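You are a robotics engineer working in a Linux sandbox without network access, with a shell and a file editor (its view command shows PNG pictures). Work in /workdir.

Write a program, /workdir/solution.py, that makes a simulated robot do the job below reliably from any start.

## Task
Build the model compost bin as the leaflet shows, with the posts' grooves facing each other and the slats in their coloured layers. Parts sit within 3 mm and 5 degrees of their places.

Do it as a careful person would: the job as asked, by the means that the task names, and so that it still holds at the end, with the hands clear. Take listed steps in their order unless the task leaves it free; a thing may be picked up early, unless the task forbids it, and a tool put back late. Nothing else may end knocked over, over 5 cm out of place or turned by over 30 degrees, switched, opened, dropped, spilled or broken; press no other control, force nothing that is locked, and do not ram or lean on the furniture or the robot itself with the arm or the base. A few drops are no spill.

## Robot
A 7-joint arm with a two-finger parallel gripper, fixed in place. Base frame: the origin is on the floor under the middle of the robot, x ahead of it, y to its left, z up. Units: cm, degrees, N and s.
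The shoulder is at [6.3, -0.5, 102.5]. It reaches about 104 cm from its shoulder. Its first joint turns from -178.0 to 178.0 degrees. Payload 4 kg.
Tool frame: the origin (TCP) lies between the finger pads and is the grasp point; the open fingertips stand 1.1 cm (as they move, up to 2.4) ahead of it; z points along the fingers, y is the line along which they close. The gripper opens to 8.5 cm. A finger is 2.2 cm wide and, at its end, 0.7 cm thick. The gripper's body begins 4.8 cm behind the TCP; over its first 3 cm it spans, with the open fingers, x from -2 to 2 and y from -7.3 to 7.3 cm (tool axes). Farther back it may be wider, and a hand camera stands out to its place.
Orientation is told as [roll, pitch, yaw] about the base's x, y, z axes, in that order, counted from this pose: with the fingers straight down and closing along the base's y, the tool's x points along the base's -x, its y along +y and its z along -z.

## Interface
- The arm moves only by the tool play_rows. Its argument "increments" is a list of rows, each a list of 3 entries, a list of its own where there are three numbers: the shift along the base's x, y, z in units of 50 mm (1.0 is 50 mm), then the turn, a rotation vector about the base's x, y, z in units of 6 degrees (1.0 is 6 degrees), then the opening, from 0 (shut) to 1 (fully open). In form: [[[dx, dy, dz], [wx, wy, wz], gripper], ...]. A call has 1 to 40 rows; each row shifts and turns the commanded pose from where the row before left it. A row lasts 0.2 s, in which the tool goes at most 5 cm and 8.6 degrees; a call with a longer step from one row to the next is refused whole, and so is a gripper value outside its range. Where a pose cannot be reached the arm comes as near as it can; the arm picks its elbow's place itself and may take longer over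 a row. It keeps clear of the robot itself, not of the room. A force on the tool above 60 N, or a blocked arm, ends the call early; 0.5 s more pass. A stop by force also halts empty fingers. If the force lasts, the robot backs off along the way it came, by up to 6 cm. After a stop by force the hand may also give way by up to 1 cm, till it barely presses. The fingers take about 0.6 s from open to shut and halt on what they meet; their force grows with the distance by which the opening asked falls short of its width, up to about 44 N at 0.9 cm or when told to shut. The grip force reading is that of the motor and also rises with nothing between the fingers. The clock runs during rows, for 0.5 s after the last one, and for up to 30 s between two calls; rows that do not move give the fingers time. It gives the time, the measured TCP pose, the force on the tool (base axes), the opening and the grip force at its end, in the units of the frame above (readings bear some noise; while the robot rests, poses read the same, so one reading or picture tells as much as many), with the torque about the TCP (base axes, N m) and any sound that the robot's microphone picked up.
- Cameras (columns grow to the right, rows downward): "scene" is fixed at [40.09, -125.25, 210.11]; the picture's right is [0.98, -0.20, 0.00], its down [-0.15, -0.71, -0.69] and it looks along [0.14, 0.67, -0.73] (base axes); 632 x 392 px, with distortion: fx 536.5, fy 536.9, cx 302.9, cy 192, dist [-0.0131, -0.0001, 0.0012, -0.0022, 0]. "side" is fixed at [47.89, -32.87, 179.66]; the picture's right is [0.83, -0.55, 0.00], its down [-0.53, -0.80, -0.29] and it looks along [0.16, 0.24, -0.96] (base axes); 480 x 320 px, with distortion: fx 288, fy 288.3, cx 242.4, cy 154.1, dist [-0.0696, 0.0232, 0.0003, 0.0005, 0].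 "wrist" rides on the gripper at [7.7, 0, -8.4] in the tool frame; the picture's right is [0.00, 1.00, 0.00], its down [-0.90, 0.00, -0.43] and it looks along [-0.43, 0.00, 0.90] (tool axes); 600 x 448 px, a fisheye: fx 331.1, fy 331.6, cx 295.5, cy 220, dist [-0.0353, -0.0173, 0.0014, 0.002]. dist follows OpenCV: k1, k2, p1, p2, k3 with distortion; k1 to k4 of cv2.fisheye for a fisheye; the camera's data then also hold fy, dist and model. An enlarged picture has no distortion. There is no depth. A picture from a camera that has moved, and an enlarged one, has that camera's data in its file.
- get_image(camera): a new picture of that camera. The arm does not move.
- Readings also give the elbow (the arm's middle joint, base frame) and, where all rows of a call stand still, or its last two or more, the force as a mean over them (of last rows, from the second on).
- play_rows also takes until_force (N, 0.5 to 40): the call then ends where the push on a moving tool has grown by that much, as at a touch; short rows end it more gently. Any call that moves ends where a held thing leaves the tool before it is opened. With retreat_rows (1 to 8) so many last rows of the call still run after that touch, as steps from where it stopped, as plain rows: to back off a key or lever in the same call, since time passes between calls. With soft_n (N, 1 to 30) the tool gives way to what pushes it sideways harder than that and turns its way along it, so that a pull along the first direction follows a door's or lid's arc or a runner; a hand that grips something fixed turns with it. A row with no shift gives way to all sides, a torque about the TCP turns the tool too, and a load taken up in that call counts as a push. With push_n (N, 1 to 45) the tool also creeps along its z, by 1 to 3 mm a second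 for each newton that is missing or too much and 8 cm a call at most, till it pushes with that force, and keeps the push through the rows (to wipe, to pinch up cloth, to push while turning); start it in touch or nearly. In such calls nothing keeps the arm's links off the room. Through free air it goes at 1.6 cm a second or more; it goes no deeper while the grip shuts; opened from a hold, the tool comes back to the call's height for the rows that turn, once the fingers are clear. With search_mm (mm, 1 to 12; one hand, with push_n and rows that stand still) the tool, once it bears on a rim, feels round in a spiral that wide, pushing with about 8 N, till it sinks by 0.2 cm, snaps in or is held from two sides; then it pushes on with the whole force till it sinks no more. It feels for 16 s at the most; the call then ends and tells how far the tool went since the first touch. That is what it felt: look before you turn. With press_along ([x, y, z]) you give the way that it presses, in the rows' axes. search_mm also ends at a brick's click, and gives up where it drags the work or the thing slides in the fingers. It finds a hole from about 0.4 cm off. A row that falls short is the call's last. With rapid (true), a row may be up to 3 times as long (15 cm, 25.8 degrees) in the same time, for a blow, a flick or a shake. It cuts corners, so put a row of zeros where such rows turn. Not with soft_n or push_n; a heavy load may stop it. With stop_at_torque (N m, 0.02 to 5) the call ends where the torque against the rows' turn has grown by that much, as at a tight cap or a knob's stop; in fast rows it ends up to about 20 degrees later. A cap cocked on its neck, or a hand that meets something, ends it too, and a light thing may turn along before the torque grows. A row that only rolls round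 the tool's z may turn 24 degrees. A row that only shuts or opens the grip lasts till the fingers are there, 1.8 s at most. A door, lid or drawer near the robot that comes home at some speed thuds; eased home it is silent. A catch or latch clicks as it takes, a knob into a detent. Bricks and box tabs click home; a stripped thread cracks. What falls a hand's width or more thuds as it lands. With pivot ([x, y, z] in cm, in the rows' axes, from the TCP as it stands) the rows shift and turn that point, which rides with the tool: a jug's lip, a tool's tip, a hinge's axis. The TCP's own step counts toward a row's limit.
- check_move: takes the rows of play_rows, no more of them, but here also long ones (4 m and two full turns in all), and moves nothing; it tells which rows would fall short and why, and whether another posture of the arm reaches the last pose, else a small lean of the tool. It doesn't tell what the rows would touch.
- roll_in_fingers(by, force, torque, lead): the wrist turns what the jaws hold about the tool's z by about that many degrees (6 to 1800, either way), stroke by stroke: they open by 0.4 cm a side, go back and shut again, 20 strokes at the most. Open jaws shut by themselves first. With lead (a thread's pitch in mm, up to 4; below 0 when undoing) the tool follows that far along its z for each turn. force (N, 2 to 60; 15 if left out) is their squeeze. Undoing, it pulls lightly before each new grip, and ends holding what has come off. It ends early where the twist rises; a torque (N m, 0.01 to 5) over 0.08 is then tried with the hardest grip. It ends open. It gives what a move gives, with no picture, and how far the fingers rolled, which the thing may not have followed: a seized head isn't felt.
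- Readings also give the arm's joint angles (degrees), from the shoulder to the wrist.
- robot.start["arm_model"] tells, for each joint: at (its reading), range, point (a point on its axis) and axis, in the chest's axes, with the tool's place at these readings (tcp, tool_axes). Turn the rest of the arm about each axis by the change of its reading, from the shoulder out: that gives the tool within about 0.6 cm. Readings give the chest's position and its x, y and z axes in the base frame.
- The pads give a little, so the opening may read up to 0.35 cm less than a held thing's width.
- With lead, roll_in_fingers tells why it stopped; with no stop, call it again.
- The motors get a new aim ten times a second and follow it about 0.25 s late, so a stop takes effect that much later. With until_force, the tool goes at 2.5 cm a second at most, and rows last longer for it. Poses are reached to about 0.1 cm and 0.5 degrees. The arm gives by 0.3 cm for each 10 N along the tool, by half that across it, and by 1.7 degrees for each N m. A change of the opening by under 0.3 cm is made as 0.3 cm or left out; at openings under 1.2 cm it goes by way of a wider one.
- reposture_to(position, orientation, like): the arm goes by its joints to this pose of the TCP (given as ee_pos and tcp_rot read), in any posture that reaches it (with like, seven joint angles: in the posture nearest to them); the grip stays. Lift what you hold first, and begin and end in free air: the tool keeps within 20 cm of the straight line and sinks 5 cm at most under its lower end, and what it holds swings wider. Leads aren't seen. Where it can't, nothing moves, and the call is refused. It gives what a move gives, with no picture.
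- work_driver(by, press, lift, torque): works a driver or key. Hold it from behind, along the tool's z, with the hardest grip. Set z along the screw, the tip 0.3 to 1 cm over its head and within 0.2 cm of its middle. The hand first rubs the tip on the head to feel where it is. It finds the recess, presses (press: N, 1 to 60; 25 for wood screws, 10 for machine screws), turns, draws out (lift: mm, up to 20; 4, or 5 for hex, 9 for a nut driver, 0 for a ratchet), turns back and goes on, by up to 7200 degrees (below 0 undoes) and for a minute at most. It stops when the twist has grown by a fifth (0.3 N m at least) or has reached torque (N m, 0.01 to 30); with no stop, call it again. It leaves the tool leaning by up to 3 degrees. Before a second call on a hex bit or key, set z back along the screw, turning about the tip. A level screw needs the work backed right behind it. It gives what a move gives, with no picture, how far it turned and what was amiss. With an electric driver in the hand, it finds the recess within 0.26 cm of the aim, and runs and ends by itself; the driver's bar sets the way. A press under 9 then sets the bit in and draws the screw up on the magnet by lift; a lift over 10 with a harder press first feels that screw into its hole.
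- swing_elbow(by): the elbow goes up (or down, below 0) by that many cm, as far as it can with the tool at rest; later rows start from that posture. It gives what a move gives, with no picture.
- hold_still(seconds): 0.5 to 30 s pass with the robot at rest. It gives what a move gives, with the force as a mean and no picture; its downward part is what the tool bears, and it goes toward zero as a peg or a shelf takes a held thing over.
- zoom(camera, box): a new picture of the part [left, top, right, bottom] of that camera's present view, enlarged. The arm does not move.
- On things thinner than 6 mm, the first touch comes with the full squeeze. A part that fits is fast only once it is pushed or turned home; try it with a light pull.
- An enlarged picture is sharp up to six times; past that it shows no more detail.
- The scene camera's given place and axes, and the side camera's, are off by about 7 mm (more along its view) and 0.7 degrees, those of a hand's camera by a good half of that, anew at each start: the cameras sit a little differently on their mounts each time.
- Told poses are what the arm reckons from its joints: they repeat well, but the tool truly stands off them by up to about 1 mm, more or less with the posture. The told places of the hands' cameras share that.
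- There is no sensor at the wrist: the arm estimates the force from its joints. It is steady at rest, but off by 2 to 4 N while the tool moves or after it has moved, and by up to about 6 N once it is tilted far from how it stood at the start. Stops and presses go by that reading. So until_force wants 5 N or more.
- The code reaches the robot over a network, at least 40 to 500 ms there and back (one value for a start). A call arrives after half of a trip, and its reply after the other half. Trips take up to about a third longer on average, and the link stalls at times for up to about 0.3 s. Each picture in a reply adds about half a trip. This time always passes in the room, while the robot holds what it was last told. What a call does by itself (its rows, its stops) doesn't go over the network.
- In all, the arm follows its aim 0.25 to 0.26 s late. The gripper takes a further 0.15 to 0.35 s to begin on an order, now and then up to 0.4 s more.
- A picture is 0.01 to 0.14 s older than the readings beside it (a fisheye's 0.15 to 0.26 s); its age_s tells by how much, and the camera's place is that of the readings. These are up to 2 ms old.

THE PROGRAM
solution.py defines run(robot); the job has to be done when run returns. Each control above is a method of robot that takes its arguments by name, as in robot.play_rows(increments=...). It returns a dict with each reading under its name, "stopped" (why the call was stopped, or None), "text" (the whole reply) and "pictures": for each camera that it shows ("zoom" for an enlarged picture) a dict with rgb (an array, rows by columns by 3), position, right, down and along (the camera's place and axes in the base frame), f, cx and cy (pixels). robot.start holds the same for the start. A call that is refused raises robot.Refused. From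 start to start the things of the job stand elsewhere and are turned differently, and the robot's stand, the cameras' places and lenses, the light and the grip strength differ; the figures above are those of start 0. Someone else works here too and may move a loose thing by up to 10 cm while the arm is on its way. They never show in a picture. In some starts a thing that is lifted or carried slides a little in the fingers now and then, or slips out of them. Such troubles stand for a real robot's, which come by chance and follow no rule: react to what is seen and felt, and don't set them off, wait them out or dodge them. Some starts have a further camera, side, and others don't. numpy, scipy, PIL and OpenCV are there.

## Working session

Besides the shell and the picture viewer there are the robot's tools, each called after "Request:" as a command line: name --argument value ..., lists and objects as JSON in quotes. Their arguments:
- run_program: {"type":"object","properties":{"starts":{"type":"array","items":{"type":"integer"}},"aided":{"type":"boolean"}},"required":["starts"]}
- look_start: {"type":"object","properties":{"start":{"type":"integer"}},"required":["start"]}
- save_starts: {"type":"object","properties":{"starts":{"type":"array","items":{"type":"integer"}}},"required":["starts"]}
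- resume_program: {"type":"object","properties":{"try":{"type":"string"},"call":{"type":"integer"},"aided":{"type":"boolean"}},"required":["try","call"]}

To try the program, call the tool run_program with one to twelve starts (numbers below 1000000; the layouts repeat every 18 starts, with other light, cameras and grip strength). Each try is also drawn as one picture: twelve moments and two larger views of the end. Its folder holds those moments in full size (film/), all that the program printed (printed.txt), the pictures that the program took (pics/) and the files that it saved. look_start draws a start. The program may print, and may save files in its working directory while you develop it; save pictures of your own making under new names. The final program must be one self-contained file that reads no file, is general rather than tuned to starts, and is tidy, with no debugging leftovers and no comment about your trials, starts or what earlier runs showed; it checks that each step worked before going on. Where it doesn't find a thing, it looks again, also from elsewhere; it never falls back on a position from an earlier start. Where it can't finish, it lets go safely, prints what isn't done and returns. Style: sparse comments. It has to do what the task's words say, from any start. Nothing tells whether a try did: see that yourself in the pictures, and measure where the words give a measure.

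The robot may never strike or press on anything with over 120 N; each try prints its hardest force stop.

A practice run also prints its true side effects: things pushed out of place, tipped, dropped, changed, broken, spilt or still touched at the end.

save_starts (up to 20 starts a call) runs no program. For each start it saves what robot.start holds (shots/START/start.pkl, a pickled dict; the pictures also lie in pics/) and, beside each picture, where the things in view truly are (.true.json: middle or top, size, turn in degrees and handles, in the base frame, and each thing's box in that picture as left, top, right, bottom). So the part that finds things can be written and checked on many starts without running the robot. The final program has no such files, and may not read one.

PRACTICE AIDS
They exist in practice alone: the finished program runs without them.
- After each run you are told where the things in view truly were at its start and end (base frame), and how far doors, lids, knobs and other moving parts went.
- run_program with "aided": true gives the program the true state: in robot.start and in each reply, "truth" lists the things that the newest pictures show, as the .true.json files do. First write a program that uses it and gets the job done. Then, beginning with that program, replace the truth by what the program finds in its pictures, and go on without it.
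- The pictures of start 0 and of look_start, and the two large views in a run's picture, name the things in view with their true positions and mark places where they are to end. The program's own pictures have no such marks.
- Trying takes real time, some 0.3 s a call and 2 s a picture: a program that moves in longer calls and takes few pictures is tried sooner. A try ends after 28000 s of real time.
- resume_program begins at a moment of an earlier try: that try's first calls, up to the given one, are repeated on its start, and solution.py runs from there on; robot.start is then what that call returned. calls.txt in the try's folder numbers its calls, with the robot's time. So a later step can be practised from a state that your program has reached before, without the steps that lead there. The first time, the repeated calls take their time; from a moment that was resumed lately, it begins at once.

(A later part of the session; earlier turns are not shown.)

```bash
cd /workdir; cat src/f_scene.py
```

```text
# ---------------------------------------------------------------- looking at the table

# Spreads of a guessed pose, along and about three axes.
RESTING = np.array([0.6, 0.6, 0.06, 0.3, 0.3, 6.0])
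FITTED = np.array([0.6, 0.6, 0.15, 0.6, 0.6, 6.0])
IN_GROOVES = np.array([0.02, 0.3, 0.3, 0.3, 2.0, 1.0])
FREE = np.array([1.0, 1.0, 1.0, 10.0, 10.0, 10.0])
IN_HAND = np.array([0.5, 0.04, 0.5, 0.5, 5.0, 0.5])
IN_WIDE_HAND = IN_HAND * [1, 1, 1, 6, 1, 6]
FLAT = ('base', 'rack', 'tray')
TABLE_TOP = block((20, 130), (-100, 100), (60, TABLE))
KIT = {('lid', None): 1, ('tube', None): 1, ('post', None): 4, **{('slat', c): 4 for c in COLOURS}, ('thermometer', None): 1}
RECESSES = {'post': 'socket', 'tube': 'hole', 'slat': 'slot'}
MARKS = {
    'post': np.array(rectangle(1.4, 1.4, POST_H) + rectangle(0.7, 0.7, POST_H)),
    'tube': ring(1.25, TUBE_H, 8)[:, 0],
    'slat': strokes(rectangle(6.6, 0.4, SLAT_H), 1.5)[:, 0],
    'lid': np.r_[ring(2.3, LID_H + COLLAR_H, 12)[:, 0], strokes(rectangle(8.8, 8.8, LID_H), 6)[:, 0]],
    'thermometer': np.r_[ring(DIAL_R, DIAL_H / 2, 8)[:, 0], np.outer([-2, -4, -6, -7], UP)],
    'socket': strokes(rectangle(1.5, 1.5, 0), 1.0)[:, 0],
    'hole': ring(1.4, 0, 12)[:, 0],
    'slot': strokes(rectangle(6.6, 0.5, 0), 1.5)[:, 0],
}


def marks(part):
    """The points of a part that a picture must show to measure it."""
    whole = part.kind in RECESSES and not part.upright or part.kind not in MARKS
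    return part.skin[::5] if whole else carry(part.T, MARKS[part.kind])


def over(part, points, margin=0.0):
    """Whether points lie above a flat part."""
    return (np.abs(carry(inv(part.T), points)[..., :2]) < part.shape.solids[0][1][:2] + margin).all(-1)


def along(axis):
    return rz(bearing(axis)) @ ry(slant(axis))


class Scene:
    """The robot's knowledge of the table, and the means to look at it."""

    def __init__(self, robot):
        self.robot, self.arm = robot, Arm(robot)
        self.mount, self.calibrated = np.zeros(6), False
        self.lens = View(robot.get_image(camera='wrist')['pictures']['wrist'], self.mount)
        keep_shot(robot.last['pictures']['wrist'], self)  #DBG
        self.camera = inv(self.arm.tool) @ self.lens.told
        self.base, self.fixtures, self.loose, self.built, self.homes = None, [], [], {}, []
        self.held = self.grip = self.white = None
        self.lost, self.unsure, self.slack, self.farthest = {}, True, 0.0, 0.0

    def parts(self):
        return [p for p in [self.base, *self.fixtures, *self.loose, *self.built.values()] if p and p is not self.held]

    def flats(self):
        return [p for p in self.parts() if p.kind in FLAT]

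    def screens(self, *without):
        return [s for p in self.parts() if p not in without for s in p.solids(0.03 if p.kind in FLAT else 0.08)]

    def back(self):
        """Where the leaflet may begin: behind the boards, and behind any place where a part has lain."""
        return max(max([p.skin[:, 0].max() for p in self.fixtures], default=82.0) + 3, self.farthest + 1)

    def front(self):
        """How near to the robot the table is sure to come."""
        return max(p.skin[:, 0].min() for p in self.fixtures if p.kind in FLAT) - 4

    def world(self, *without):
        """Everything the hand must avoid."""
        solids = [TABLE_TOP] + placed(pose([self.back(), 0, TABLE], ry(-48)), [block((0, 40), (-45, 40), (-20, 0))])
        return Solids(solids + [s for p in self.parts() if p not in without
                                for s in p.solids(0.25 if p.kind in ('post', 'tube', 'holder') and p.upright else 0.0)])

    def floor(self, point):
        flats = [p for p in self.parts() if (p.kind in FLAT or p.kind == 'lid') and over(p, point)]
        return max([p.T[2, 3] + (LID_H if p.kind == 'lid' else 0) for p in flats], default=TABLE)

    def hazard(self, points):
        """How bad it is if the held part falls here: near the table's edge, off the boards, or into the bin."""
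        boards = np.concatenate([p.skin for p in self.flats()])
        outside = np.maximum(boards.min(0) + [11, 5, 0] - points, points - boards.max(0) + 4)[..., :2].max(-1).clip(0)
        return (outside / 3) ** 2 + 4 * over(self.base, points, -3.5) * bool(self.held and self.held.kind == 'slat')

    def lose(self, part):
        """Takes a part off the map, to be looked for round its last pose."""
        self.loose = [p for p in self.loose if p is not part]
        self.built = {key: p for key, p in self.built.items() if p is not part}
        self.lost[part.name], part.hints = part, [part.T] + part.hints[:2]

    def load(self):
        return carry(self.grip, self.held.shape.skin) if self.held else np.zeros((0, 3))

    def body(self):
        """The hand and its load, which may hang farther out by `slack`."""
        return np.concatenate([hand_skin(self.arm.width)] + [self.load() + s * UP for s in {0.0, self.slack}])

    def travel(self, goal):
        start, body, world = self.arm.tool, self.body(), self.world()
        way = start, goal, body, world, min(1.5, 0.8 * min(world.gap(carry(T, body)) for T in (start, goal)))
        ceiling = max([p.skin[:, 2].max() + 2.5 for p in self.parts()] + [TABLE + 18])
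        path = hop(*way) or self.held and low_route(*way, self.load(), self.hazard) or high_route(*way, ceiling)
        if not path:
            raise Trouble('no clear way for the arm')
        note_path(self, path)  #DBG
        pace = 3.0 if self.held else 4.5
        if len(path) > 3:
            self.arm.move(*path[:-1], pace=pace)
            self.arm.raise_elbow()
            path = path[-1:]
        self.arm.move(*path, pace=3.0)

    def in_the_way(self, tool, with_load=True):
        load = placed(tool @ self.grip, self.held.shape.solids, 0.08) if self.held and with_load else []
        return placed(tool, hand_solids(self.arm.width), 0.1 if with_load else 0.0) + load

    def lens_at(self, tool):
        self.lens.told = tool @ self.camera
        return self.lens.remount(self.mount)

    def picture(self, points=None, margin=0.8, with_load=True):
        """A picture of the hand camera, enlarged round the points if there are any."""
        if points is None:
            shot = self.robot.get_image(camera='wrist')['pictures']['wrist']
        else:
            lens = self.lens_at(self.arm.tool)
            uv = np.clip(lens.project(points), 0, lens.size)
            half = np.clip(np.ptp(uv, axis=0).max() / 2 + margin * lens.scale(points).max(), 50, lens.size.min() / 2 - 1)
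            centre = np.clip((uv.min(0) + uv.max(0)) / 2, half, lens.size - half)
            box = [int(x) for x in np.r_[centre - half, centre + half]]
            shot = self.robot.zoom(camera='wrist', box=box)['pictures']['zoom']
        keep_shot(shot, self)  #DBG
        return View(shot, self.mount, self.in_the_way(self.arm.tool, with_load), self.white)

    def facing(self, point, axes, distance, side=0.0):
        """The tool pose that has the point in the middle of the free part of the picture."""
        return pose(point - axes @ (self.camera[:3, 3] + [-0.19 * distance, side, 0.98 * distance]), axes)

    def views_of(self, points, stances, margin=0.8):
        """Enlarged pictures from stances given as heading (from the robot's), lean, side step and distance."""
        centre, world, views = points.mean(0), self.world(), []
        for heading, lean, side, distance in stances:
            for change, more in itertools.product((0, 10, -10, 20, -20, 30), (0, -3, 3, -6, 7)):
                turn = bearing(centre - SHOULDER) + heading
                T = self.facing(centre, attitude(turn, lean + change * np.cos(np.radians(heading))), distance + more, side)
                if strain(T) < 2 and world.gap(carry(T, self.body())) > 2.5:
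                    self.travel(T)
                    views.append(self.picture(points, margin))
                    break
        if not views:
            raise Trouble('no place to look from')
        return views

    def vantage(self, tool, landmarks, skip=0):
        """A pose near `tool`, turned like it, from which the landmarks are in plain view."""
        points = np.concatenate([marks(p) for p in landmarks]) + 0.12 * UP
        ahead, body, world = unit(tool[:3, 0] * [1, 1, 0]), self.body(), self.world()
        axes, screens = np.stack([ahead, np.cross(UP, ahead), UP]), self.screens(*landmarks)
        steps = itertools.product((0, -4, 4, -8, -13), (0, 3.5, -3.5, 7, -7, 12, -12, 18, -18), (2.5, 5, 8, 11, 15, 20))
        found = []
        for step in sorted(steps, key=norm):
            if len(found) > skip and norm(step) / 40 > sorted(f[0] for f in found)[skip]:
                break
            T = shifted(tool, np.array(step) @ axes)
            if strain(T) > 3.5:
                continue
            lens = self.lens_at(T)
            hidden = ~lens.covers(lens.project(points), 12) | Solids(screens + self.in_the_way(T)).hide(lens.eye, points)
            cost = norm(step) / 40 + 2.5 * hidden.mean() + (max(0, slant(lens.eye - points.mean(0)) - 20) / 40) ** 2
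            if self.held:
                cost += step[2] / 40 + self.hazard(carry(T, self.load().mean(0))) / 20
            if world.gap(carry(T, body)) > 1.8:
                found.append((cost, T))
        if len(found) <= skip:
            raise Trouble('no place to look from')
        return sorted(found, key=lambda f: f[0])[skip][1]

    def judge(self, part, views, found, others):
        """Edges confirm a part only as far as its colour is there too."""
        T, share = found
        if part.material not in ALIKE or part in self.built.values():
            return T, share
        colour = colour_share(views, part.material, part.shape, T, others)
        log('        colour %s %.2f edges %.2f' % (part.name, colour, share))  #DBG
        return T, share * min(1.0, 0.1 + colour / 0.7)

    def refit(self, part, views, span=0.6, turns=(0,), sigma=RESTING, twins=yaws(1)):
        """Best pose of a part near its believed one, and how well the pictures confirm it."""
        others = self.screens(part, *(self.flats() if part.kind in RECESSES.values() else ()))
        frame = pose(marks(part).mean(0), rz(bearing(part.T[:3, 0])))
        if part.kind in FLAT or part.kind in RECESSES.values():
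            sigma = sigma * [1, 1, 0, 0, 0, 1]
        guesses = [frame @ turned(rz(a)) @ inv(frame) @ part.T @ S for a in turns for S in twins]
        step = max(0.05, span / 12)
        guesses = [part.T] + scan(views, part.shape, guesses, span, step, others, min(4, len(guesses)))
        fits = [fit(views, part.shape, T, sigma, others, 2.5 * step, pose(marks(Part(part.kind, T)).mean(0), frame[:3, :3]))
                for T in guesses]
        T, share = max((self.judge(part, views, f, others) for f in fits), key=lambda f: f[1])  #DBG
        show('refit ' + part.name, views, part.shape, part.T, T, others, share)  #DBG
        return T, share  #DBG
        return max((self.judge(part, views, f, others) for f in fits), key=lambda f: f[1])

    def measure(self, part, fitted=False):
        """Updates a part from an enlarged picture; returns how far it was off, or None if it is not there."""
        views = [self.picture(marks(part), 1.2)]
        built = part in self.built.values()
        twins = yaws(4 if part.kind == 'post' and part.upright and not built else 1)
        sigma = RESTING if not (fitted or built) else IN_GROOVES if part.kind == 'slat' else FITTED
        T, share = self.refit(part, views, 0.6, (0,), sigma, twins)
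        if share < 0.7:
            wider = self.refit(part, views, 1.5, range(-12, 13, 3), sigma, twins)
            T, share = wider if wider[1] > share + 0.15 else (T, share)
        # A post that is upside down, or has risen in its socket, still matches in good part.
        if share < (0.5 if part.kind != 'post' else 0.8 if fitted else 0.65 if built else 0.5):
            return None
        shift, turn = difference(part.T, T)
        part.T = T
        return norm(shift) + norm(turn) / 10

    def inspect(self, tool, landmarks, fitted=False):
        """Measures the landmarks from near a tool pose, if need be from a second place."""
        for skip in (0, 6):
            self.travel(self.vantage(tool, landmarks, skip))
            changes = [self.measure(p, fitted) for p in landmarks]
            if None not in changes:
                return max(changes)
        part = landmarks[changes.index(None)]
        self.unsure |= part not in self.loose
        if part.kind in TWINS:
            self.lose(part)
        raise Trouble('the %s is not where it was' % part.name)

    def pads(self):
        return self.arm.tool @ pose([0, 0, fingertip(self.arm.width) - 1.0])

    def measure_grip(self, levelled=False):
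        """Finds how the held part sits between the fingers; returns whether it clearly sits as it did."""
        part, tool, pads, wide = self.held, self.arm.tool, self.pads(), self.arm.width > 2.7
        T, lens = tool @ self.grip, self.lens_at(tool)
        sigma = IN_WIDE_HAND if wide or part.kind == 'thermometer' else IN_HAND
        if wide and part.kind == 'thermometer':
            views = [self.picture(carry(T, np.r_[part.shape.skin, ring(2.5, -STEM_L, 8)[:, 0]]), 0.5, False)]
            found, share = fit_by_tip(views[0], T, sigma, pads)
            if share < 0.55:
                found, share = fit_held(views, SHAPES['dial'], T, sigma, pads)
        else:
            lens.hand = self.in_the_way(tool, False)
            views = [self.picture(carry(T, lens.visible(part.shape, T, ()).mean(1)), 0.5, False)]
            found, share = fit_held(views, part.shape, T, sigma, pads, levelled)
        keep_grip(part, T, sigma, pads, found, self)  #DBG
        show('grip ' + part.name, views, part.shape, T, found, (), share, pads)  #DBG
        if share < (0.58 if part.kind in ('post', 'slat') else 0.45):
            self.slack = 3.5
            raise Trouble('cannot see how the %s is held' % part.name)
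        self.grip, self.slack = inv(tool) @ found, 0.0
        shift, turn = difference(T, found)
        return share > 0.85 and norm(shift) + norm(turn) / 12 < 0.2

    def swung(self):
        """Whether the held thermometer has turned in the fingers, as it may with no force felt if its tip misses the tube."""
        T, shape = self.arm.tool @ self.grip, SHAPES['dial']
        views = [self.picture(carry(T, shape.skin), 0.8, False)]
        found = fit_held(views, shape, T, IN_WIDE_HAND, self.pads())[0]
        show('swung', views, shape, T, found, (), 0, self.pads())  #DBG
        return norm(difference(T, found)[1]) > 11


# ---------------------------------------------------------------- finding the parts

ALL_ROUND = [(0, 45, 0, 24), (0, 20, 13, 23), (0, -8, 0, 24), (0, 20, -13, 23)]
WIDE_ROUND = [(0, 12, 0, 36), (0, 26, 12, 34), (0, 26, -12, 34), (0, -4, 0, 34)]
BOARD_TOP = TABLE + BOARD_H
STEM = np.outer([-3, -4, -5, -6, -7], UP)


class Finder(Scene):
    def __init__(self, robot):
        super().__init__(robot)
< truncated lines 283-318 >
...)):
                part = Part(kind, np.eye(4), colour)
                if not self.search(self.lost.get(part.name, part), views):
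                    break
        show_all(self, views)  #DBG

    def overview(self, aside):
        views = []
        for x, y, heading in ((62, 20, 8), (64, -10, -4), (60, -38, -14)):
            axes = attitude(heading, 10)
            T = lifted(pose([x - aside, y + aside, TABLE + 50] - axes @ self.camera[:3, 3], axes), 0)
            if not self.base and not views:
                self.arm.move(raised(self.arm.tool, max(0, TABLE + 34 - self.arm.tool[2, 3])))
                self.arm.reposture(T)
            self.travel(T)
            views.append(self.picture())
        self.white = table_white(views)
        for v in views:
            v.white = self.white
        return views

    def base_by_colour(self, views):
        zone = over(self.base, GROUND, 13.0) if self.calibrated else True
        spots = peaks(plan_view(views, 'base', [TABLE + BASE_H]) * zone, (10, 10), range(0, 90, 3), 1, 0.15)
        if not spots:
            raise Trouble('the base is not in view')
        return raised(spots[0][0], TABLE + BASE_H)

    def find_base(self, views):
        """Finds the base, and on it how the hand's camera truly sits."""
        self.base = Part('base', self.base_by_colour(views))
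        close = self.views_of(carry(self.base.T, rectangle(10, 10, 0)), [
            (0, 24, 0, 33), (0, 8, 9, 32), (75, 15, 0, 32), (135, -3, 0, 31), (0, 8, -9, 32), (-75, 15, 0, 32),
            (-135, -3, 0, 31)], 1.5)
        result = calibrate(close, self.base.T, self.mount)
        log('calibration', len(close), result and (result[0], result[1][:3, 3], bearing(result[1][:3, 0]), result[2]))  #DBG
        if result is None or result[2] > 0.04:
            raise Trouble('the base did not show well enough to calibrate the camera')
        self.mount, self.base.T, self.calibrated = result[0], result[1], True
        for v in views:
            v.remount(self.mount)

    def check_base(self, views):
        """Follows the base, with what is built on it, if it has been moved."""
        before = self.base.T
        for again in (False, True):
            if again:
                self.move_base(nearest(self.base_by_colour(views) @ yaws(4), before))
            close = self.views_of(carry(self.base.T, rectangle(10, 10, 0)), [(0, 24, 0, 36), (0, 8, 10, 35), (0, 8, -10, 35)], 3.0)
            views += close
            for span, turns in ((0.6, (0,)), (3.0, range(-8, 9, 2))):
                T, share = self.refit(self.base, close, span, turns)
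                if share > (0.35 if norm(difference(before, T)[0]) < 0.3 else 0.55):
                    return self.move_base(T)
        self.move_base(before)
        raise Trouble('the base is not in view')

    def move_base(self, T):
        for part in self.built.values():
            part.T = T @ inv(self.base.T) @ part.T
        self.base.T = T

    def confirm(self, kind, spots, height, views, count, colour=None, turns=(0,), span=0.9, least=0.5):
        """The best-fitting parts of a kind at the spots found by colour."""
        found = []
        for T, score in spots:
            part = Part(kind, raised(T, height), colour)
            near = [v for v in views if v.covers(v.project(part.middle))]
            if near and (kind in FLAT or all(norm(part.middle - p.middle) > 1.5 for p in self.parts())):
                part.T, share = self.refit(part, sorted(near, key=lambda v: -v.scale(part.middle))[:4], span, turns)
                log('      colour %.2f' % score, T[:2, 3])  #DBG
                if share > least:
                    found.append((share + score / 2, part))
        best = []
        for _, part in sorted(found, key=lambda f: -f[0]):
            if len(best) < count and all(norm(part.middle - p.middle) > 2.0 for p in best):
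                best.append(part)
        return best

    def find_standing(self, views):
        """Finds the parts that stand on the boards, and remembers the recesses that hold them."""
        boards, foot = [p for p in self.fixtures if p.kind in FLAT], BOARD_TOP - SLOT_DEPTH
        zone = np.any([over(p, GROUND, 1.0) for p in boards], 0)

        def wanted(kind, colour=None):
            return self.missing(kind, colour) * (Part(kind, None, colour).name not in self.lost)

        def standing(material, heights, half, turns, count):
            return peaks(plan_view(views, material, BOARD_TOP + np.array(heights)) * zone, half, turns, count + 1, 0.15)

        if self.missing('lid'):
            for T, score in peaks(plan_view(views, 'lid', [BOARD_TOP + LID_FOOT + LID_H]), (8.7, 8.7), range(0, 90, 3), 1, 0.4):
                self.loose += self.confirm('lid', [(T, score)], self.floor(T[:3, 3]) + LID_FOOT, views, 1, None, range(-3, 4))
        if wanted('tube'):
            self.loose += self.confirm('tube', standing('tube', (2, 5, 8, 11), (0.9, 0.9), [0], 1), foot, views, 1)
        if wanted('post'):
            spots = standing('post', (2, 5, 8), (1.1, 1.1), [0], 5)
            self.loose += self.confirm('post', spots, foot, views, wanted('post'), None, range(0, 360, 6), 1.4)
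            spots = [s for s in spots if all(norm((s[0][:3, 3] - p.middle)[:2]) > 3 for p in self.loose)]
            self.fixtures += self.confirm('holder', spots, BOARD_TOP, views, 3 - len(self.fixtures))
        for colour in COLOURS:
            if wanted('slat', colour):
                spots = standing(colour, [2.2], (6.35, 0.4), range(0, 180, 3), 4)
                self.loose += self.confirm('slat', spots, foot, views, wanted('slat', colour), colour, range(-2, 3), least=0.4)
        for part, board in itertools.product(self.loose, boards):
            if (part.kind in RECESSES and part.upright and over(board, part.middle) and part.T[2, 3] < foot + SLOT_DEPTH / 2
                    and all(norm(p.T[:2, 3] - part.T[:2, 3]) > 2 for p in self.recesses())):
                self.homes.append((RECESSES[part.kind], board.kind, inv(board.T) @ raised(part.T, SLOT_DEPTH)))

    def recesses(self):
        return [Part(kind, board.T @ T) for kind, on, T in self.homes for board in self.fixtures if board.kind == on]

    def spots(self, part, plan, count, contrast):
        """The places that stand out in a map, with those first where the part is likely to be."""
        if part.name in self.lost:
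            likely = norm((GROUND - part.middle)[..., :2], axis=-1) < 15
        else:
            likely = np.any([over(p, GROUND, 4.0) for p in self.fixtures if p.kind == ('rack' if part.colour else 'tray')], 0)
        zone = np.any([over(p, GROUND, 25.0 if part.name in self.lost else 5.0) for p in self.flats()], 0)
        plan = plan * zone * (GROUND[..., 0] < self.back()) * np.where(likely, 1.0, 0.3)
        found = peaks(plan, (1.6, 1.6), [0], count, 0.01, contrast)
        log('spots', part.name, [(T[:2, 3], round(s, 3)) for T, s in found])  #DBG
        return [T[:3, 3] for T, _ in found]

    def search(self, part, views):
        """Examines the places where the pictures show something unknown in the part's colour."""
        if part.kind == 'thermometer':
            return self.search_thermometer(part, views, 5)
        known = [s for p in self.parts() if p.material in ALIKE[part.material] for s in p.solids(0.2)]
        plan = sum(plan_view(views, part.material, [TABLE + h], known) for h in (0.8, 2.2, 3.6))
        places = self.spots(part, plan, 4, 0.3) + [part.middle] * (part.name in self.lost)
        return any(self.examine(part, place) for place in places)

    def search_thermometer(self, part, views, count):
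        """Steel has no colour of its own: it shows by edges that no known thing accounts for."""
        plates = [p for p in self.parts() if p.kind in FLAT + ('lid',)]
        outlines = np.concatenate([carry(raised(p.T, -depth), p.shape.lines) for p in plates + self.recesses()
                                   for depth in np.arange(0, {'base': BASE_H, 'lid': 0}.get(p.kind, BOARD_H) + 0.3, 0.45)])
        known = [s for p in self.parts() if p not in plates for s in p.solids(0.3)]
        cues = {v: strange_edges(v, outlines) for v in views if v.fisheye is None}
        plan = np.max([plan_view(cues, cues.get, [TABLE + h], known) for h in (1.2, 2.6, 4.0)], 0)
        if ('lid',) in self.built:
            lid = self.built['lid',]
            plan = np.where(over(lid, GROUND), plan_view(cues, cues.get, [lid.T[2, 3] + 2.4]), plan)
        return any(self.locate_thermometer(part, place) for place in self.spots(part, plan, count, 0.3))

    def keep(self, part, T, share):
        """Puts a part on the map if the pictures confirm it and it rests on something."""
        solid = skin(part.shape.solids[:1 if part.kind == 'thermometer' else None], 0.4)
        gap = Solids(self.screens() + [TABLE_TOP]).gap(carry(T, solid))
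        log('   keep', part.name, '%.2f gap %.2f' % (share, gap), carry(T, part.shape.middle), T[:3, 0], T[:3, 2], true_place(self, part, T))  #DBG
        if share < 0.5 or not (-1.7 if part.kind != 'thermometer' else -0.5) < gap < 0.4:
            return False
        part.T = T
        self.farthest = max(self.farthest, part.skin[:, 0].max())
        self.loose.append(part)
        self.lost.pop(part.name, None)
        return True

    def examine(self, part, place):
        """Looks from four sides for a part that lies any way up near a place."""
        if part.kind == 'thermometer':
            around = np.array([*place[:2], self.floor(place)]) + ring(14, 0, 8)[:, 0]
            return (self.locate_thermometer(part, part.T[:3, 3])
                    or self.search_thermometer(part, self.views_of(around, WIDE_ROUND, 0), 2))
        things = [p for p in self.parts() if p.kind not in FLAT + ('lid',)]
        alike, screens = ([s for p in things if (p.material in ALIKE[part.material]) == same for s in p.solids(0.15)]
                          for same in (True, False))
        for reach in (11.0, 9.0):
            centre = np.array([*place[:2], self.floor(place) + max(1.5, part.shape.middle[2])])
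            views = self.views_of(centre + ring(reach, 0, 8)[:, 0], ALL_ROUND, 0)
            votes = [evidence(v, part.material, alike, screens) for v in views]
            found = lump(views, votes, centre, self.world())
            note_lump(self, part, views, votes, centre, found)  #DBG
            if found is None:
                return False
            place, axes = found
            if norm((place - centre)[:2]) < 4:
                break
        return self.keep(part, *self.pose_of(part, views, votes, place, axes[0 if part.kind == 'lid' else 2]))

    def pose_of(self, part, views, votes, middle, axis):
        """Pose of a part from its rough middle and axis. Its top is up, or else away from where its foot came down."""
        shape, others = part.shape, self.screens()

        def wedged(T):
            """By how much a slat would sit deeper in a board than a slot allows at its lean."""
            points = carry(T, shape.skin)
            depth = max((p.T[2, 3] - points[over(p, points, -0.4), 2]).max(initial=0) for p in self.flats())
            return max(0.0, depth * abs(T[2, 1]) - 0.25) if part.kind == 'slat' else 0.0

        upwards = axis[2] if abs(axis[2]) > 0.5 else axis @ (middle - [*part.T[:2, 3], middle[2]] + part.T[:3, 2])
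        frame = pose(middle, along(axis if upwards > 0 else -axis))
        period, posture = {'slat': (180, ry(-90)), 'tube': (1, rz(0))}.get(part.kind, (90, rz(0)))
        guesses = [frame @ turned(rz(a) @ posture) @ pose(-shape.middle) for a in range(0, period, 30)]
        covers = sorted((cover_best(views, votes, shape, T, self.floor(middle), wedged) for T in guesses), key=lambda c: -c[1])
        twins = POST_TURNS if part.kind == 'post' else yaws(1)
        guesses = [T @ S for T, score in covers[:3] if score >= covers[0][1] - 0.3 * abs(covers[0][1]) for S in twins]
        T, share = max((self.judge(part, views, fit(views, shape, T, FREE, others, 0.4), others) for T in guesses + part.hints),
                       key=lambda f: f[1] - wedged(f[0]))
        if part.kind == 'slat' and abs(T[2, 1]) > 0.97:
            middle = carry(T, shape.middle)
            flat = shifted(resting(shape, rz(bearing(T[:3, 0])) @ rx(90)), [*middle[:2], self.floor(middle)])
            flat, flat_share = self.judge(part, views, fit(views, shape, flat, RESTING, others), others)
            if flat_share > share - 0.3 + abs(carry(flat, shape.middle) - middle)[2] / 2:
                T, share = flat, flat_share
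        show('examine ' + part.name, views, shape, covers[0][0], T, others, share, always=True)  #DBG
        return T @ FLIP[part.kind] if part.kind == 'slat' and T[2, 2] < 0 else T, share

    def lying_poses(self, head, world):
        """The poses in which the thermometer can rest with its dial near a place."""
        origins = np.array([*head[:2], 200.0]) + ring(1.5, 0, 8)[:, 0]
        for floor in {round(z, 1) for z in 200 - world.hit(origins, -UP)}:
            yield pose([*head[:2], floor + DIAL_H], rx(180))
            for heading, tilt in itertools.product(range(0, 360, 8), (14.5, 7, 0, -7, -13, 22, 30, 37)):
                T = pose([*head[:2], floor + DIAL_R + 0.1], rz(heading) @ ry(90 - tilt)) @ pose(-DIAL_H / 2 * UP)
                if -0.6 < world.gap(carry(T, STEM)) < (0.9 if tilt else 9):
                    yield T

    def locate_thermometer(self, part, place):
        """Finds the thermometer, lying or standing on its dial, from the place of its head."""
        head, world, others = np.array([*place[:2], self.floor(place) + DIAL_R]), self.world(), self.screens()
        views = self.views_of(head + ring(7.0, 0, 8)[:, 0], [(0, 22, 0, 25), (65, 0, 0, 25), (-65, 0, 0, 25)], 0)
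        solid = self.world(*(p for p in self.parts() if p.kind in ('holder', 'tube')))

        def merit(found):
            """Counts the confirmed edges, so that a pose gains nothing by hiding its stem."""
            T, share = found
            return (share - 0.35) * sum(len(v.visible(part.shape, T, others)) for v in views) + 30 * solid.gap(carry(T, STEM), 0)

        fits = [fit(views, part.shape, T, FREE, others, 0.4) for T in part.hints]
        guesses = [raised(p.T, HOLDER_H) for p in self.fixtures if p.kind == 'holder' and norm(p.T[:2, 3] - head[:2]) < 4]
        for span, step in ((2.6, 0.2), (0.8, 0.1)):
            guesses = scan(views, part.shape, guesses + list(self.lying_poses(head, world)), span, step, others, 6)
            fits += [fit(views, part.shape, T, FREE, others, 2 * step) for T in guesses]
            T, share = max(fits, key=merit)
            head, guesses = carry(T, DIAL_H / 2 * UP), []
        DBG['fits'] = [(merit(f), *f) for f in fits]  #DBG
        show('thermometer', views, part.shape, T, T, others, share)  #DBG
        return norm(head[:2] - place[:2]) < 5 and self.keep(part, pose(T[:3, 3], along(T[:3, 2])), share)
```

```bash
cd /workdir; cat src/d_arm.py src/e_plan.py; cat build.py
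```

```text
# ---------------------------------------------------------------- the arm

SHOULDER = np.array([6.0, 0.0, 102.48])
UPPER_ARM, FOREARM, HAND_LENGTH, FULL_OPENING = 42.07, 31.44, 30.95, 8.5
FINGERS_DOWN = np.diag([-1.0, 1.0, -1.0])


class Trouble(Exception):
    """A step did not go as planned."""


def attitude(heading, lean=0.0):
    """Tool axes with the camera's side towards `heading` and the fingers leaning that way."""
    return rz(heading + 180) @ FINGERS_DOWN @ ry(lean)


def joints_for(T):
    """Joint angles with the elbow straight above the arm; NaN for poses out of range."""
    def corner(a, b, opposite):
        return np.degrees(np.arccos(np.clip((a * a + b * b - opposite ** 2) / (2 * a * b), -1, 1)))

    w = T[..., :3, 3] - HAND_LENGTH * T[..., :3, 2] - SHOULDER
    d, outward = norm(w, axis=-1), unit(w * [1, 1, 0])
    j2, j4 = slant(w) - corner(d, UPPER_ARM, FOREARM), 180 - corner(UPPER_ARM, FOREARM, d)
    pitch = np.radians(j2 + j4)[..., None]
    fore, across = np.sin(pitch) * outward + np.cos(pitch) * UP, np.cross(UP, outward)
    M = np.stack([np.cross(across, fore), across, fore], -2) @ T[..., :3, :3] * [-1, -1, 1]
    j5, j6, j7 = -bearing(M[..., 2]), slant(M[..., 2]), -bearing(M[..., 2, :] * [-1, 1, 0])
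    valid = (36 < d) & (d < 73) & (w[..., 0] > 10) & (np.abs(j5) < 90) & (15 < j6) & (j6 < 113) & (np.abs(j7) < 168)
    return np.where(valid[..., None], np.stack([bearing(w), j2, 0 * d, j4, j5, j6, j7], -1), np.nan)


def tool_for(q):
    fore = rz(q[0]) @ ry(q[1] + q[3])
    R = fore @ rz(-q[4]) @ ry(q[5]) @ rz(180 - q[6])
    return pose(SHOULDER + UPPER_ARM * (rz(q[0]) @ ry(q[1]))[:, 2] + FOREARM * fore[:, 2] + HAND_LENGTH * R[:, 2], R)


def strain(T):
    """Cost of poses near the ends of the arm's range, infinite beyond them."""
    elbow, wrist, roll = np.moveaxis(joints_for(T)[..., [3, 5, 6]], -1, 0)
    excess = (32 - elbow) / 14, (np.abs(roll) - 140) / 25, (wrist - 100) / 10, (35 - wrist) / 15
    return np.where(np.isnan(elbow), np.inf, (np.maximum(0, excess) ** 2).sum(0))


def fingertip(width):
    return np.sqrt(5.715 ** 2 - (width / 2 - 0.55) ** 2) - 3.29


def link(a, b, radius, half_x):
    a, b = np.array([0, *a]), np.array([0, *b])
    return pose((a + b) / 2, rx(bearing((b - a)[1:]))), np.array([half_x, norm(b - a) / 2 + 0.6 * radius, radius]), False


def hand_solids(width):
    y, z, k = width / 2, fingertip(width), width / FULL_OPENING
    knuckle = (5.6 + 1.0 * k, -6.5 - 2.0 * k)
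    finger = [block((-1.1, 1.1), (y, y + 0.75), (z - 1.3, z)), block((-1.1, 1.1), (y, y + 1.4), (z - 4.0, z - 1.3)),
              link((y + 0.8, z - 4.7), (y + 2.5, z - 5.1), 0.75, 1.4), link((y + 2.5, z - 5.1), knuckle, 0.75, 1.35),
              link((1.3, -8.4), (y + 0.7, z - 5.3), 0.6, 1.95), link((3.0, -9.0), knuckle, 0.75, 1.35)]
    body = [block((-3.1, 3.1), (-4.2, 4.2), (-10.2, -7.8)), block((-5.35, -3), (-1.65, 1.65), (-12.1, -8.4)),
            rod(3.75, (-14.2, -10.2)), rod(4.7, (-31, -14.2)), block((3.3, 7.7), (-4.5, 4.5), (-16.3, -14.2))]
    return finger + placed(turned(rz(180)), finger) + body


# The camera itself, and the space between the knuckles that it sees through.
SEE_THROUGH = [(pose([8.2, 0, -9.95], ry(-25.5)), np.array([1.3, 1.6, 1.3]), False), block((-2, 2), (-2.3, 2.3), (-7.8, -4.8))]
HAND_SKINS = {}


def hand_skin(width):
    key = round(width, 1)
    if key not in HAND_SKINS:
        solids = hand_solids(key) + SEE_THROUGH
        HAND_SKINS[key] = np.concatenate([skin([s], 0.7 if s[0][2, 3] > -7.5 else 1.5) for s in solids])
    return HAND_SKINS[key]


class Arm:
    """Moves the tool; `aim` is the commanded pose and `tool` the measured one."""

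    def __init__(self, robot):
        self.robot = robot
        self.opening, self.loaded = FULL_OPENING, False
        self.read(robot.start)
        self.aim = self.tool

    def read(self, reply):
        R = Rotation.from_euler('xyz', reply['tcp_rot'], degrees=True).as_matrix()
        self.tool = pose(reply['ee_pos'], R @ FINGERS_DOWN)
        self.width, self.joints, self.stopped = reply['grip_width'], reply['joint angles'], reply['stopped']
        self.reply, self.force = reply, np.array(reply['force'])  #DBG

    def check_hold(self):
        if self.loaded and (self.width < 0.1 or 'left the tool' in (self.stopped or '')):
            self.aim = self.tool
            raise Trouble('a part slipped out of the fingers')

    def follow(self, path, pace=4.0, **options):
        """Goes through the poses at `pace` cm a row; returns False if something stopped it."""
        rows, grip = [], self.opening / FULL_OPENING
        for A, B in zip([self.aim] + path, path + path[-1:] * 2):
            shift, turn = difference(A, B)
            n = int(max(norm(shift) / pace, norm(turn) / np.clip(3 * pace, 3.6, 8))) + 1
            rows += [[(shift / n / 5).tolist(), (turn / n / 6).tolist(), grip]] * n
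        rows.append([[0, 0, 0], [0, 0, 0], grip])
        for k in range(0, len(rows), 40):
            self.read(self.robot.play_rows(increments=rows[k:k + 40], **options))
            note_reply(self.reply)  #DBG
            self.check_hold()
            if self.stopped:
                self.aim = self.tool
                return False
        self.aim = path[-1]
        return True

    def move(self, *path, pace=4.0):
        """A move through free air."""
        for _ in range(3):
            if not self.follow(list(path), pace):
                raise Trouble('the arm was stopped: %s' % self.stopped)
            shift, turn = difference(self.aim, self.tool)
            if norm(shift) < 0.16 and norm(turn) < 0.8:
                return
            log('   off', shift, turn, self.joints)  #DBG
            self.aim, path = self.tool, path[-1:]
        if norm(shift) > 0.5 or norm(turn) > 2:
            raise Trouble('the arm fell short of its goal')

    def settle(self, goal, points, tolerance):
        """Moves end a little off, by chance: steps aside and back till the points are over their marks."""
        wanted = carry(goal, points)
        for k in range(20):
            miss, limit = (carry(self.tool, points) - wanted) * [1, 1, 0], tolerance * (1 + k / 15)
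            if norm(miss, axis=1).max() < limit:
                break
            if norm(miss - miss.mean(0), axis=1).max() > 0.7 * limit:
                aim = pose(self.aim[:3, 3], rz(0.3 * difference(self.tool, goal)[1][2]) @ self.aim[:3, :3])
                aside = pose(aim[:3, 3], rz((2.4 + k % 3 * 0.4) * (-1) ** k) @ aim[:3, :3])
            else:
                aim = shifted(self.aim, -0.4 * miss.mean(0))
                aside = shifted(aim, rz(137 * k) @ [0.5, 0, 0])
            if not self.follow([aside, aside, aim]):
                raise Trouble('the arm was stopped: %s' % self.stopped)
        log('   settled', k, '%.3f' % norm(miss, axis=1).max())  #DBG

    def set_opening(self, opening):
        self.opening, self.loaded = float(np.clip(opening, 0, FULL_OPENING)), False
        self.follow([self.aim] * 2)

    def raise_elbow(self):
        if abs(self.joints[2]) > 28:
            log('   elbow', self.joints)  #DBG
            self.read(self.robot.swing_elbow(by=30))

    def reposture(self, T):
        angles = Rotation.from_matrix(T[:3, :3] @ FINGERS_DOWN).as_euler('xyz', degrees=True)
        self.read(self.robot.reposture_to(position=T[:3, 3].tolist(), orientation=angles.tolist(), like=joints_for(T).tolist()))
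        self.aim = self.tool


# ---------------------------------------------------------------- grasps and paths

class Part:
    """A thing in pose T; `hints` are poses to try first if it gets lost. It is `parked` if no way to the bin was open."""

    def __init__(self, kind, T, colour=None):
        self.kind, self.shape, self.T, self.colour = kind, SHAPES[kind], T, colour
        self.hints, self.parked = [], False
        self.name = '%s %s' % (colour, kind) if colour else kind
        self.material = colour or ('post' if kind == 'holder' else kind)

    def solids(self, grow=0.0):
        return placed(self.T, self.shape.solids, grow)

    @property
    def skin(self):
        return carry(self.T, self.shape.skin)

    @property
    def middle(self):
        return carry(self.T, self.shape.middle)

    @property
    def upright(self):
        return slant(self.T[:3, 2]) < 8


def backed(T, by):
    return shifted(T, -by * T[:3, 2])


def resting(shape, axes):
    """The pose with these axes that has the shape on the ground, its middle over the origin."""
    T = turned(axes) @ pose(-shape.middle)
    return raised(T, -carry(T, shape.skin)[:, 2].min())


def about_middle(kind, turns):
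    middle = SHAPES[kind].middle
    return np.array([pose(middle, R) @ pose(-middle) for R in turns])


def yaws(n):
    return np.array([turned(rz(360 * k / n)) for k in range(n)])


# Turns that bring each part onto itself.
TWINS = {'post': yaws(1), 'tube': yaws(24), 'lid': yaws(4), 'thermometer': yaws(24),
         'slat': about_middle('slat', [rz(0), rz(180), rx(180), ry(180)])}
FLIP = {kind: about_middle(kind, [rx(180)])[0] for kind in TWINS}
# Turns that change no more than where a post has its grooves.
POST_TURNS = np.r_[yaws(4), yaws(4) @ FLIP['post']]
# A tool pose in the frame of a part; the fields may be arrays.
Grasp = namedtuple('Grasp', 'G width cost')
PLAY, BACK_OFF = 1.4, 5.0


def family(width, headings, leans, contacts, frames=yaws(1)):
    """Grasps through contacts given as point, depth between the fingers and cost."""
    return [Grasp(F @ backed(pose(point, attitude(heading, lean)), fingertip(width) - depth), width, cost)
            for F in frames for heading in headings for lean in leans for point, depth, cost in contacts]


def grasps_of(kind):
    all_round = range(0, 360, 15)
    if kind in ('post', 'tube'):
        length, width, headings, step = (POST_H, 2.4, all_round[::6], 5) if kind == 'post' else (TUBE_H, 2.2, all_round, 10)
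        grasps = family(width, headings, range(-120, 121, step), [
            ([0, 0, length - down], depth, 0.4 * (3 - depth) + 0.2 * (down - 1.5))
            for down in (1.5, 4.5) for depth in (3.0, 1.0, 0.3, -0.3)])
        if kind == 'post':
            grasps += family(width, headings, range(-70, 71, 5), [([0, 0, length - 1.5], 1.0, 6.0)], [FLIP[kind]])
    elif kind == 'slat':
        grasps = family(0.6, (0, 180), range(-65, 66, 5), [
            ([x, 0, SLAT_H - down], 1.0, (x / 2.5) ** 2 + cost)
            for x in np.arange(-4, 4.1, 0.5) for down, cost in ((0.8, 0), (0.5, 0.3), (0.2, 0.6), (-0.25, 8))], TWINS[kind][::2])
        for lean in range(-70, 71, 5):
            grasps += family(SLAT_H, (0, 180), [lean], [
                ([x, 0, 1.1 * abs(np.sin(np.radians(lean))) - reach], 0.0, (x / 4) ** 2 + 1.5 - reach)
                for x in range(-4, 5, 2) for reach in (0.15, 0.7, 1.4)], TWINS[kind][::2] @ pose(SLAT_H / 2 * UP, rx(90)))
    elif kind == 'lid':
        grasps = family(4.4, all_round, range(-20, 21, 5), [([0, 0, LID_H + up], 1.0, up - 1.3) for up in (1.35, 1.55, 1.75)])
    else:
        stem_in_view = [*range(-48, 7, 6), *range(72, 121, 6)]
        grasps = family(2 * DIAL_R, all_round, stem_in_view, [([0, 0, z], 1.0, 2 * z - 1.2) for z in (0.6, 1.0, 1.3)])
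        grasps += family(2 * STEM_R, all_round, range(82, 181, 7), [
            ([0, 0, z], depth, 2 + 4 * (1 - depth) ** 2) for z in (-1.7, -2.4, -3.5, -4.7, -5.9) for depth in (0.0, 0.3, 0.8)])
    return Grasp(*map(np.array, zip(*grasps)))


GRASPS = {kind: grasps_of(kind) for kind in TWINS}


def effort(T, rise):
    """Cost of working in these tool poses and above them; the camera sees worse from below."""
    lean = 180 - slant(T[..., :3, 2])
    cost = (lean / 35) ** 2 * np.where(T[..., 2, 0] > -0.02, 1, 2.5) + 4 * np.log1p((T[..., 2, 1] / 0.3) ** 2)
    able = lean < 75
    cost[able] += strain(T[able]) + 0.5 * strain(raised(T[able], rise))
    return np.where(able, cost, np.inf)


def cramped(world, poses, width):
    gap = 0.6
    for T in poses:
        gap = world.gap(carry(T, hand_skin(width)), gap)
        if gap < 0.12:
            return np.inf
    return 3 * ((0.6 - gap) / 0.45) ** 2


def best_transfer(T, lift, grasps, goals, extras, drop, pick_world, place_world, bound):
    """Cost, grasp and goal's index of the cheapest way for a part from T to a goal. With T None it is already held."""
    costs = grasps.cost + (0 if T is None else effort(T @ grasps.G, lift))
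    usable = np.flatnonzero(costs < bound)
    costs = costs[usable] + [effort(goal @ grasps.G[usable], drop + 1.5) + extra for goal, extra in zip(goals, extras)]
    best, picks, tried = None, {}, 0
    for option in np.argsort(costs, None):
        cost, index, k = costs.flat[option], option // len(usable), usable[option % len(usable)]
        if cost >= bound or tried > 1500:
            break
        G, width = grasps.G[k], grasps.width[k]
        if k not in picks:
            picks[k] = 0 if T is None else cramped(
                pick_world, [backed(T @ G, d) for d in (0, 1, 2.5, BACK_OFF)] + [raised(T @ G, lift)], width + PLAY)
        cost += picks[k]
        if cost < bound:
            tried += 1
            cost += cramped(place_world, [raised(goals[index] @ G, h) for h in np.linspace(0, drop + 1, 5)], width + 0.8)
        if cost < bound:
            bound, best = cost, (cost, Grasp(G, width, 0.0), index)
    return best


def lifted(T, height):
    """The pose at a greater height, drawn towards the robot if it would be out of reach."""
    T = raised(T, max(0.0, height - T[2, 3]))
    inward = unit((SHOULDER - T[:3, 3]) * [1, 1, 0])
    return next((S for d in range(0, 16) for S in [shifted(T, d * inward)] if strain(S) < np.inf), None)


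def line(*poses):
    out = []
    for A, B in zip(poses, poses[1:]):
        shift, turn = difference(A, B)
        out += [between(A, B, s) for s in np.linspace(0, 1, int(max(norm(shift) / 1.5, norm(turn) / 4.5)) + 2)[1:]]
    return out


def clear(path, body, world, margin):
    return all(world.gap(carry(T, body), 2.0) >= margin for T in path)


def hop(start, goal, body, world, margin):
    """A direct way to a pose nearby."""
    shift, turn = difference(start, goal)
    if norm(shift[:2]) < 9 and norm(turn) < 35:
        for path in ([goal], [raised(start, max(0, shift[2])), raised(goal, max(0, -shift[2])), goal]):
            if clear(line(start, *path), body, world, margin) and strain(np.array(path)).max() < np.inf:
                return path
    return None


def high_route(start, goal, body, world, margin, ceiling):
    """Poses that lead the body (points in the tool's frame) over everything."""
    for extra in (0, 3, 6, 10):
        a, b = (lifted(T, ceiling + extra + T[2, 3] - carry(T, body)[:, 2].min()) for T in (start, goal))
        if a is None or b is None:
            continue
        qa, qb = joints_for(a), joints_for(b)
        n = int(max(norm(a[:3, 3] - b[:3, 3]) / 3.3, np.abs(qb - qa).max() / 5.5, norm(difference(a, b)[1]) / 6)) + 1
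        swing = [tool_for(q) for q in np.linspace(qa, qb, n + 1)]
        if clear(swing, body, world, 1.5) and clear(line(start, a) + line(b, goal), body, world, margin):
            return swing + [goal]
    return None


def cheapest_walk(cost, height, ends):
    """Lattice nodes (turn, x, y) of the cheapest way between two of them."""
    cost[:, [0, -1]] = cost[:, :, [0, -1]] = np.inf
    strides = np.array(cost.strides) // cost.itemsize
    steps = np.array([(1, 0, 0), (0, 1, 0), (0, 0, 1), (0, 1, 1), (0, 1, -1)])
    a = np.flatnonzero(cost < np.inf)[:, None].repeat(len(steps), 1)
    b = np.minimum(a + steps @ strides, cost.size - 1)
    weight = (norm(steps, axis=1) + np.abs(height.flat[a] - height.flat[b])) * (cost.flat[a] + cost.flat[b])
    edge = weight < np.inf
    first, last = ends @ strides
    onward = dijkstra(sparse.csr_matrix((weight[edge], (a[edge], b[edge])), (cost.size,) * 2), False, last, True)[1]
    walk = [first]
    while onward[walk[-1]] >= 0:
        walk.append(onward[walk[-1]])
    return np.unravel_index(walk, cost.shape) if walk[-1] == last else None


def low_route(start, goal, body, world, margin, load, hazard):
    """Poses that keep a load close over what it passes, and away from bad places to fall."""
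    qa, qb = joints_for(start), joints_for(goal)
    if np.isnan(qa + qb).any():
        return None
    n = int(max(np.abs(qb - qa)[4:].max(), norm(difference(start, goal)[1])) / 12) + 1
    ground = GROUND[::round(1 / CELL), ::round(1 / CELL)]
    origins = ground.reshape(-1, 3) + 200 * UP
    relief = 200 - Solids(placed(np.eye(4), world.solids, 1.8)).hit(origins, -UP).reshape(ground.shape[:2])
    ends = np.round([T[:2, 3] - ground[0, 0, :2] for T in (start, goal)]).astype(int)
    corner = np.maximum(ends.min(0) - 22, 0)
    xs, ys = (np.arange(a, b) for a, b in zip(corner, np.minimum(ends.max(0) + 23, relief.shape)))
    heights, costs = [], []
    for q in np.linspace(qa, qb, n + 1):
        R = tool_for(q)[:3, :3]
        points = body @ R.T
        points = points[np.argsort(points[:, 2])]
        cells, lowest = np.unique(np.round(points[:, :2]).astype(int), axis=0, return_index=True)
        heights.append(np.max([relief.take(xs + x, 0, mode='clip').take(ys + y, 1, mode='clip') - z
                               for (x, y), z in zip(cells, points[lowest, 2])], 0))
        T = np.tile(turned(R), (len(xs), len(ys), 1, 1))
        T[..., :3, 3] = ground[np.ix_(xs, ys)] + heights[-1][..., None] * UP
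        fall = heights[-1] + (load @ R[2]).min() - TABLE
        costs.append(1 + (fall / 5) ** 2 + hazard(T[..., :3, 3] + R @ load.mean(0)) + strain(T))
    walk = cheapest_walk(np.array(costs), np.array(heights), np.c_[[0, n], ends - corner])
    if walk is None:
        return None
    turn, x, y = ndimage.gaussian_filter1d(np.array(walk, float), 1.5, mode='nearest')
    z = ndimage.maximum_filter1d(np.array(heights)[walk], 5)
    places = np.c_[x, y, z] + [*corner + ground[0, 0, :2], 0]
    path = [pose(p, tool_for(qa + (qb - qa) * k / n)[:3, :3]) for p, k in zip(places[1:-1:2], turn[1:-1:2])]
    path = [raised(start, max(0, z[0] - start[2, 3])), *path, raised(goal, max(0, z[-1] - goal[2, 3])), goal]
    return path if clear(line(start, *path), body, world, min(margin, 0.7)) else None
import glob,sys,re
dev='--final' not in sys.argv
txt=''.join(open(f).read() for f in sorted(glob.glob('/workdir/src/[a-y]_*.py')))
if dev:
    import os
    txt+=''.join(open(f).read() for f in sorted(glob.glob('/workdir/src/z_*.py')))
    open('/workdir/sol.py','w').write(txt)
    if '--drops' in sys.argv:
        txt=txt.replace('DROPS = {}','DROPS = dict(%s)'%sys.argv[sys.argv.index('--drops')+1])
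    if '--swings' in sys.argv: txt=txt.replace('SWINGS = []','SWINGS = [%s]'%sys.argv[sys.argv.index('--swings')+1])
    if '--upset' in sys.argv: txt=txt.replace('UPSET = False','UPSET = True')
    if '--stop' in sys.argv: txt=txt.replace('while self.to_do() and','while len(self.built) < %s and self.to_do() and'%sys.argv[sys.argv.index('--stop')+1])
    if '--resume' in sys.argv:
        import pickle,base64
        run,call=sys.argv[sys.argv.index('--resume')+1:][:2]
        st=pickle.load(open(f'/workdir/runs/{run}/dbg.pkl','rb'))['states']
        k=max(c for c in st if c<=int(call)); print('state of call',k,'built',len(st[k]['built']))
        txt=txt.replace('RESUME = None','RESUME = %r'%base64.b64encode(pickle.dumps((st[k],'--stale' in sys.argv))))
else:
    txt=''.join(l for l in txt.splitlines(True) if '#DBG' not in l)
    txt=txt.replace('        reason = job.build()\n        job.finish()','    reason = job.build()\n    job.finish()')
if '--lib' not in sys.argv: open('/workdir/solution.py','w').write(txt)
print(len(txt.splitlines()),'lines')
```

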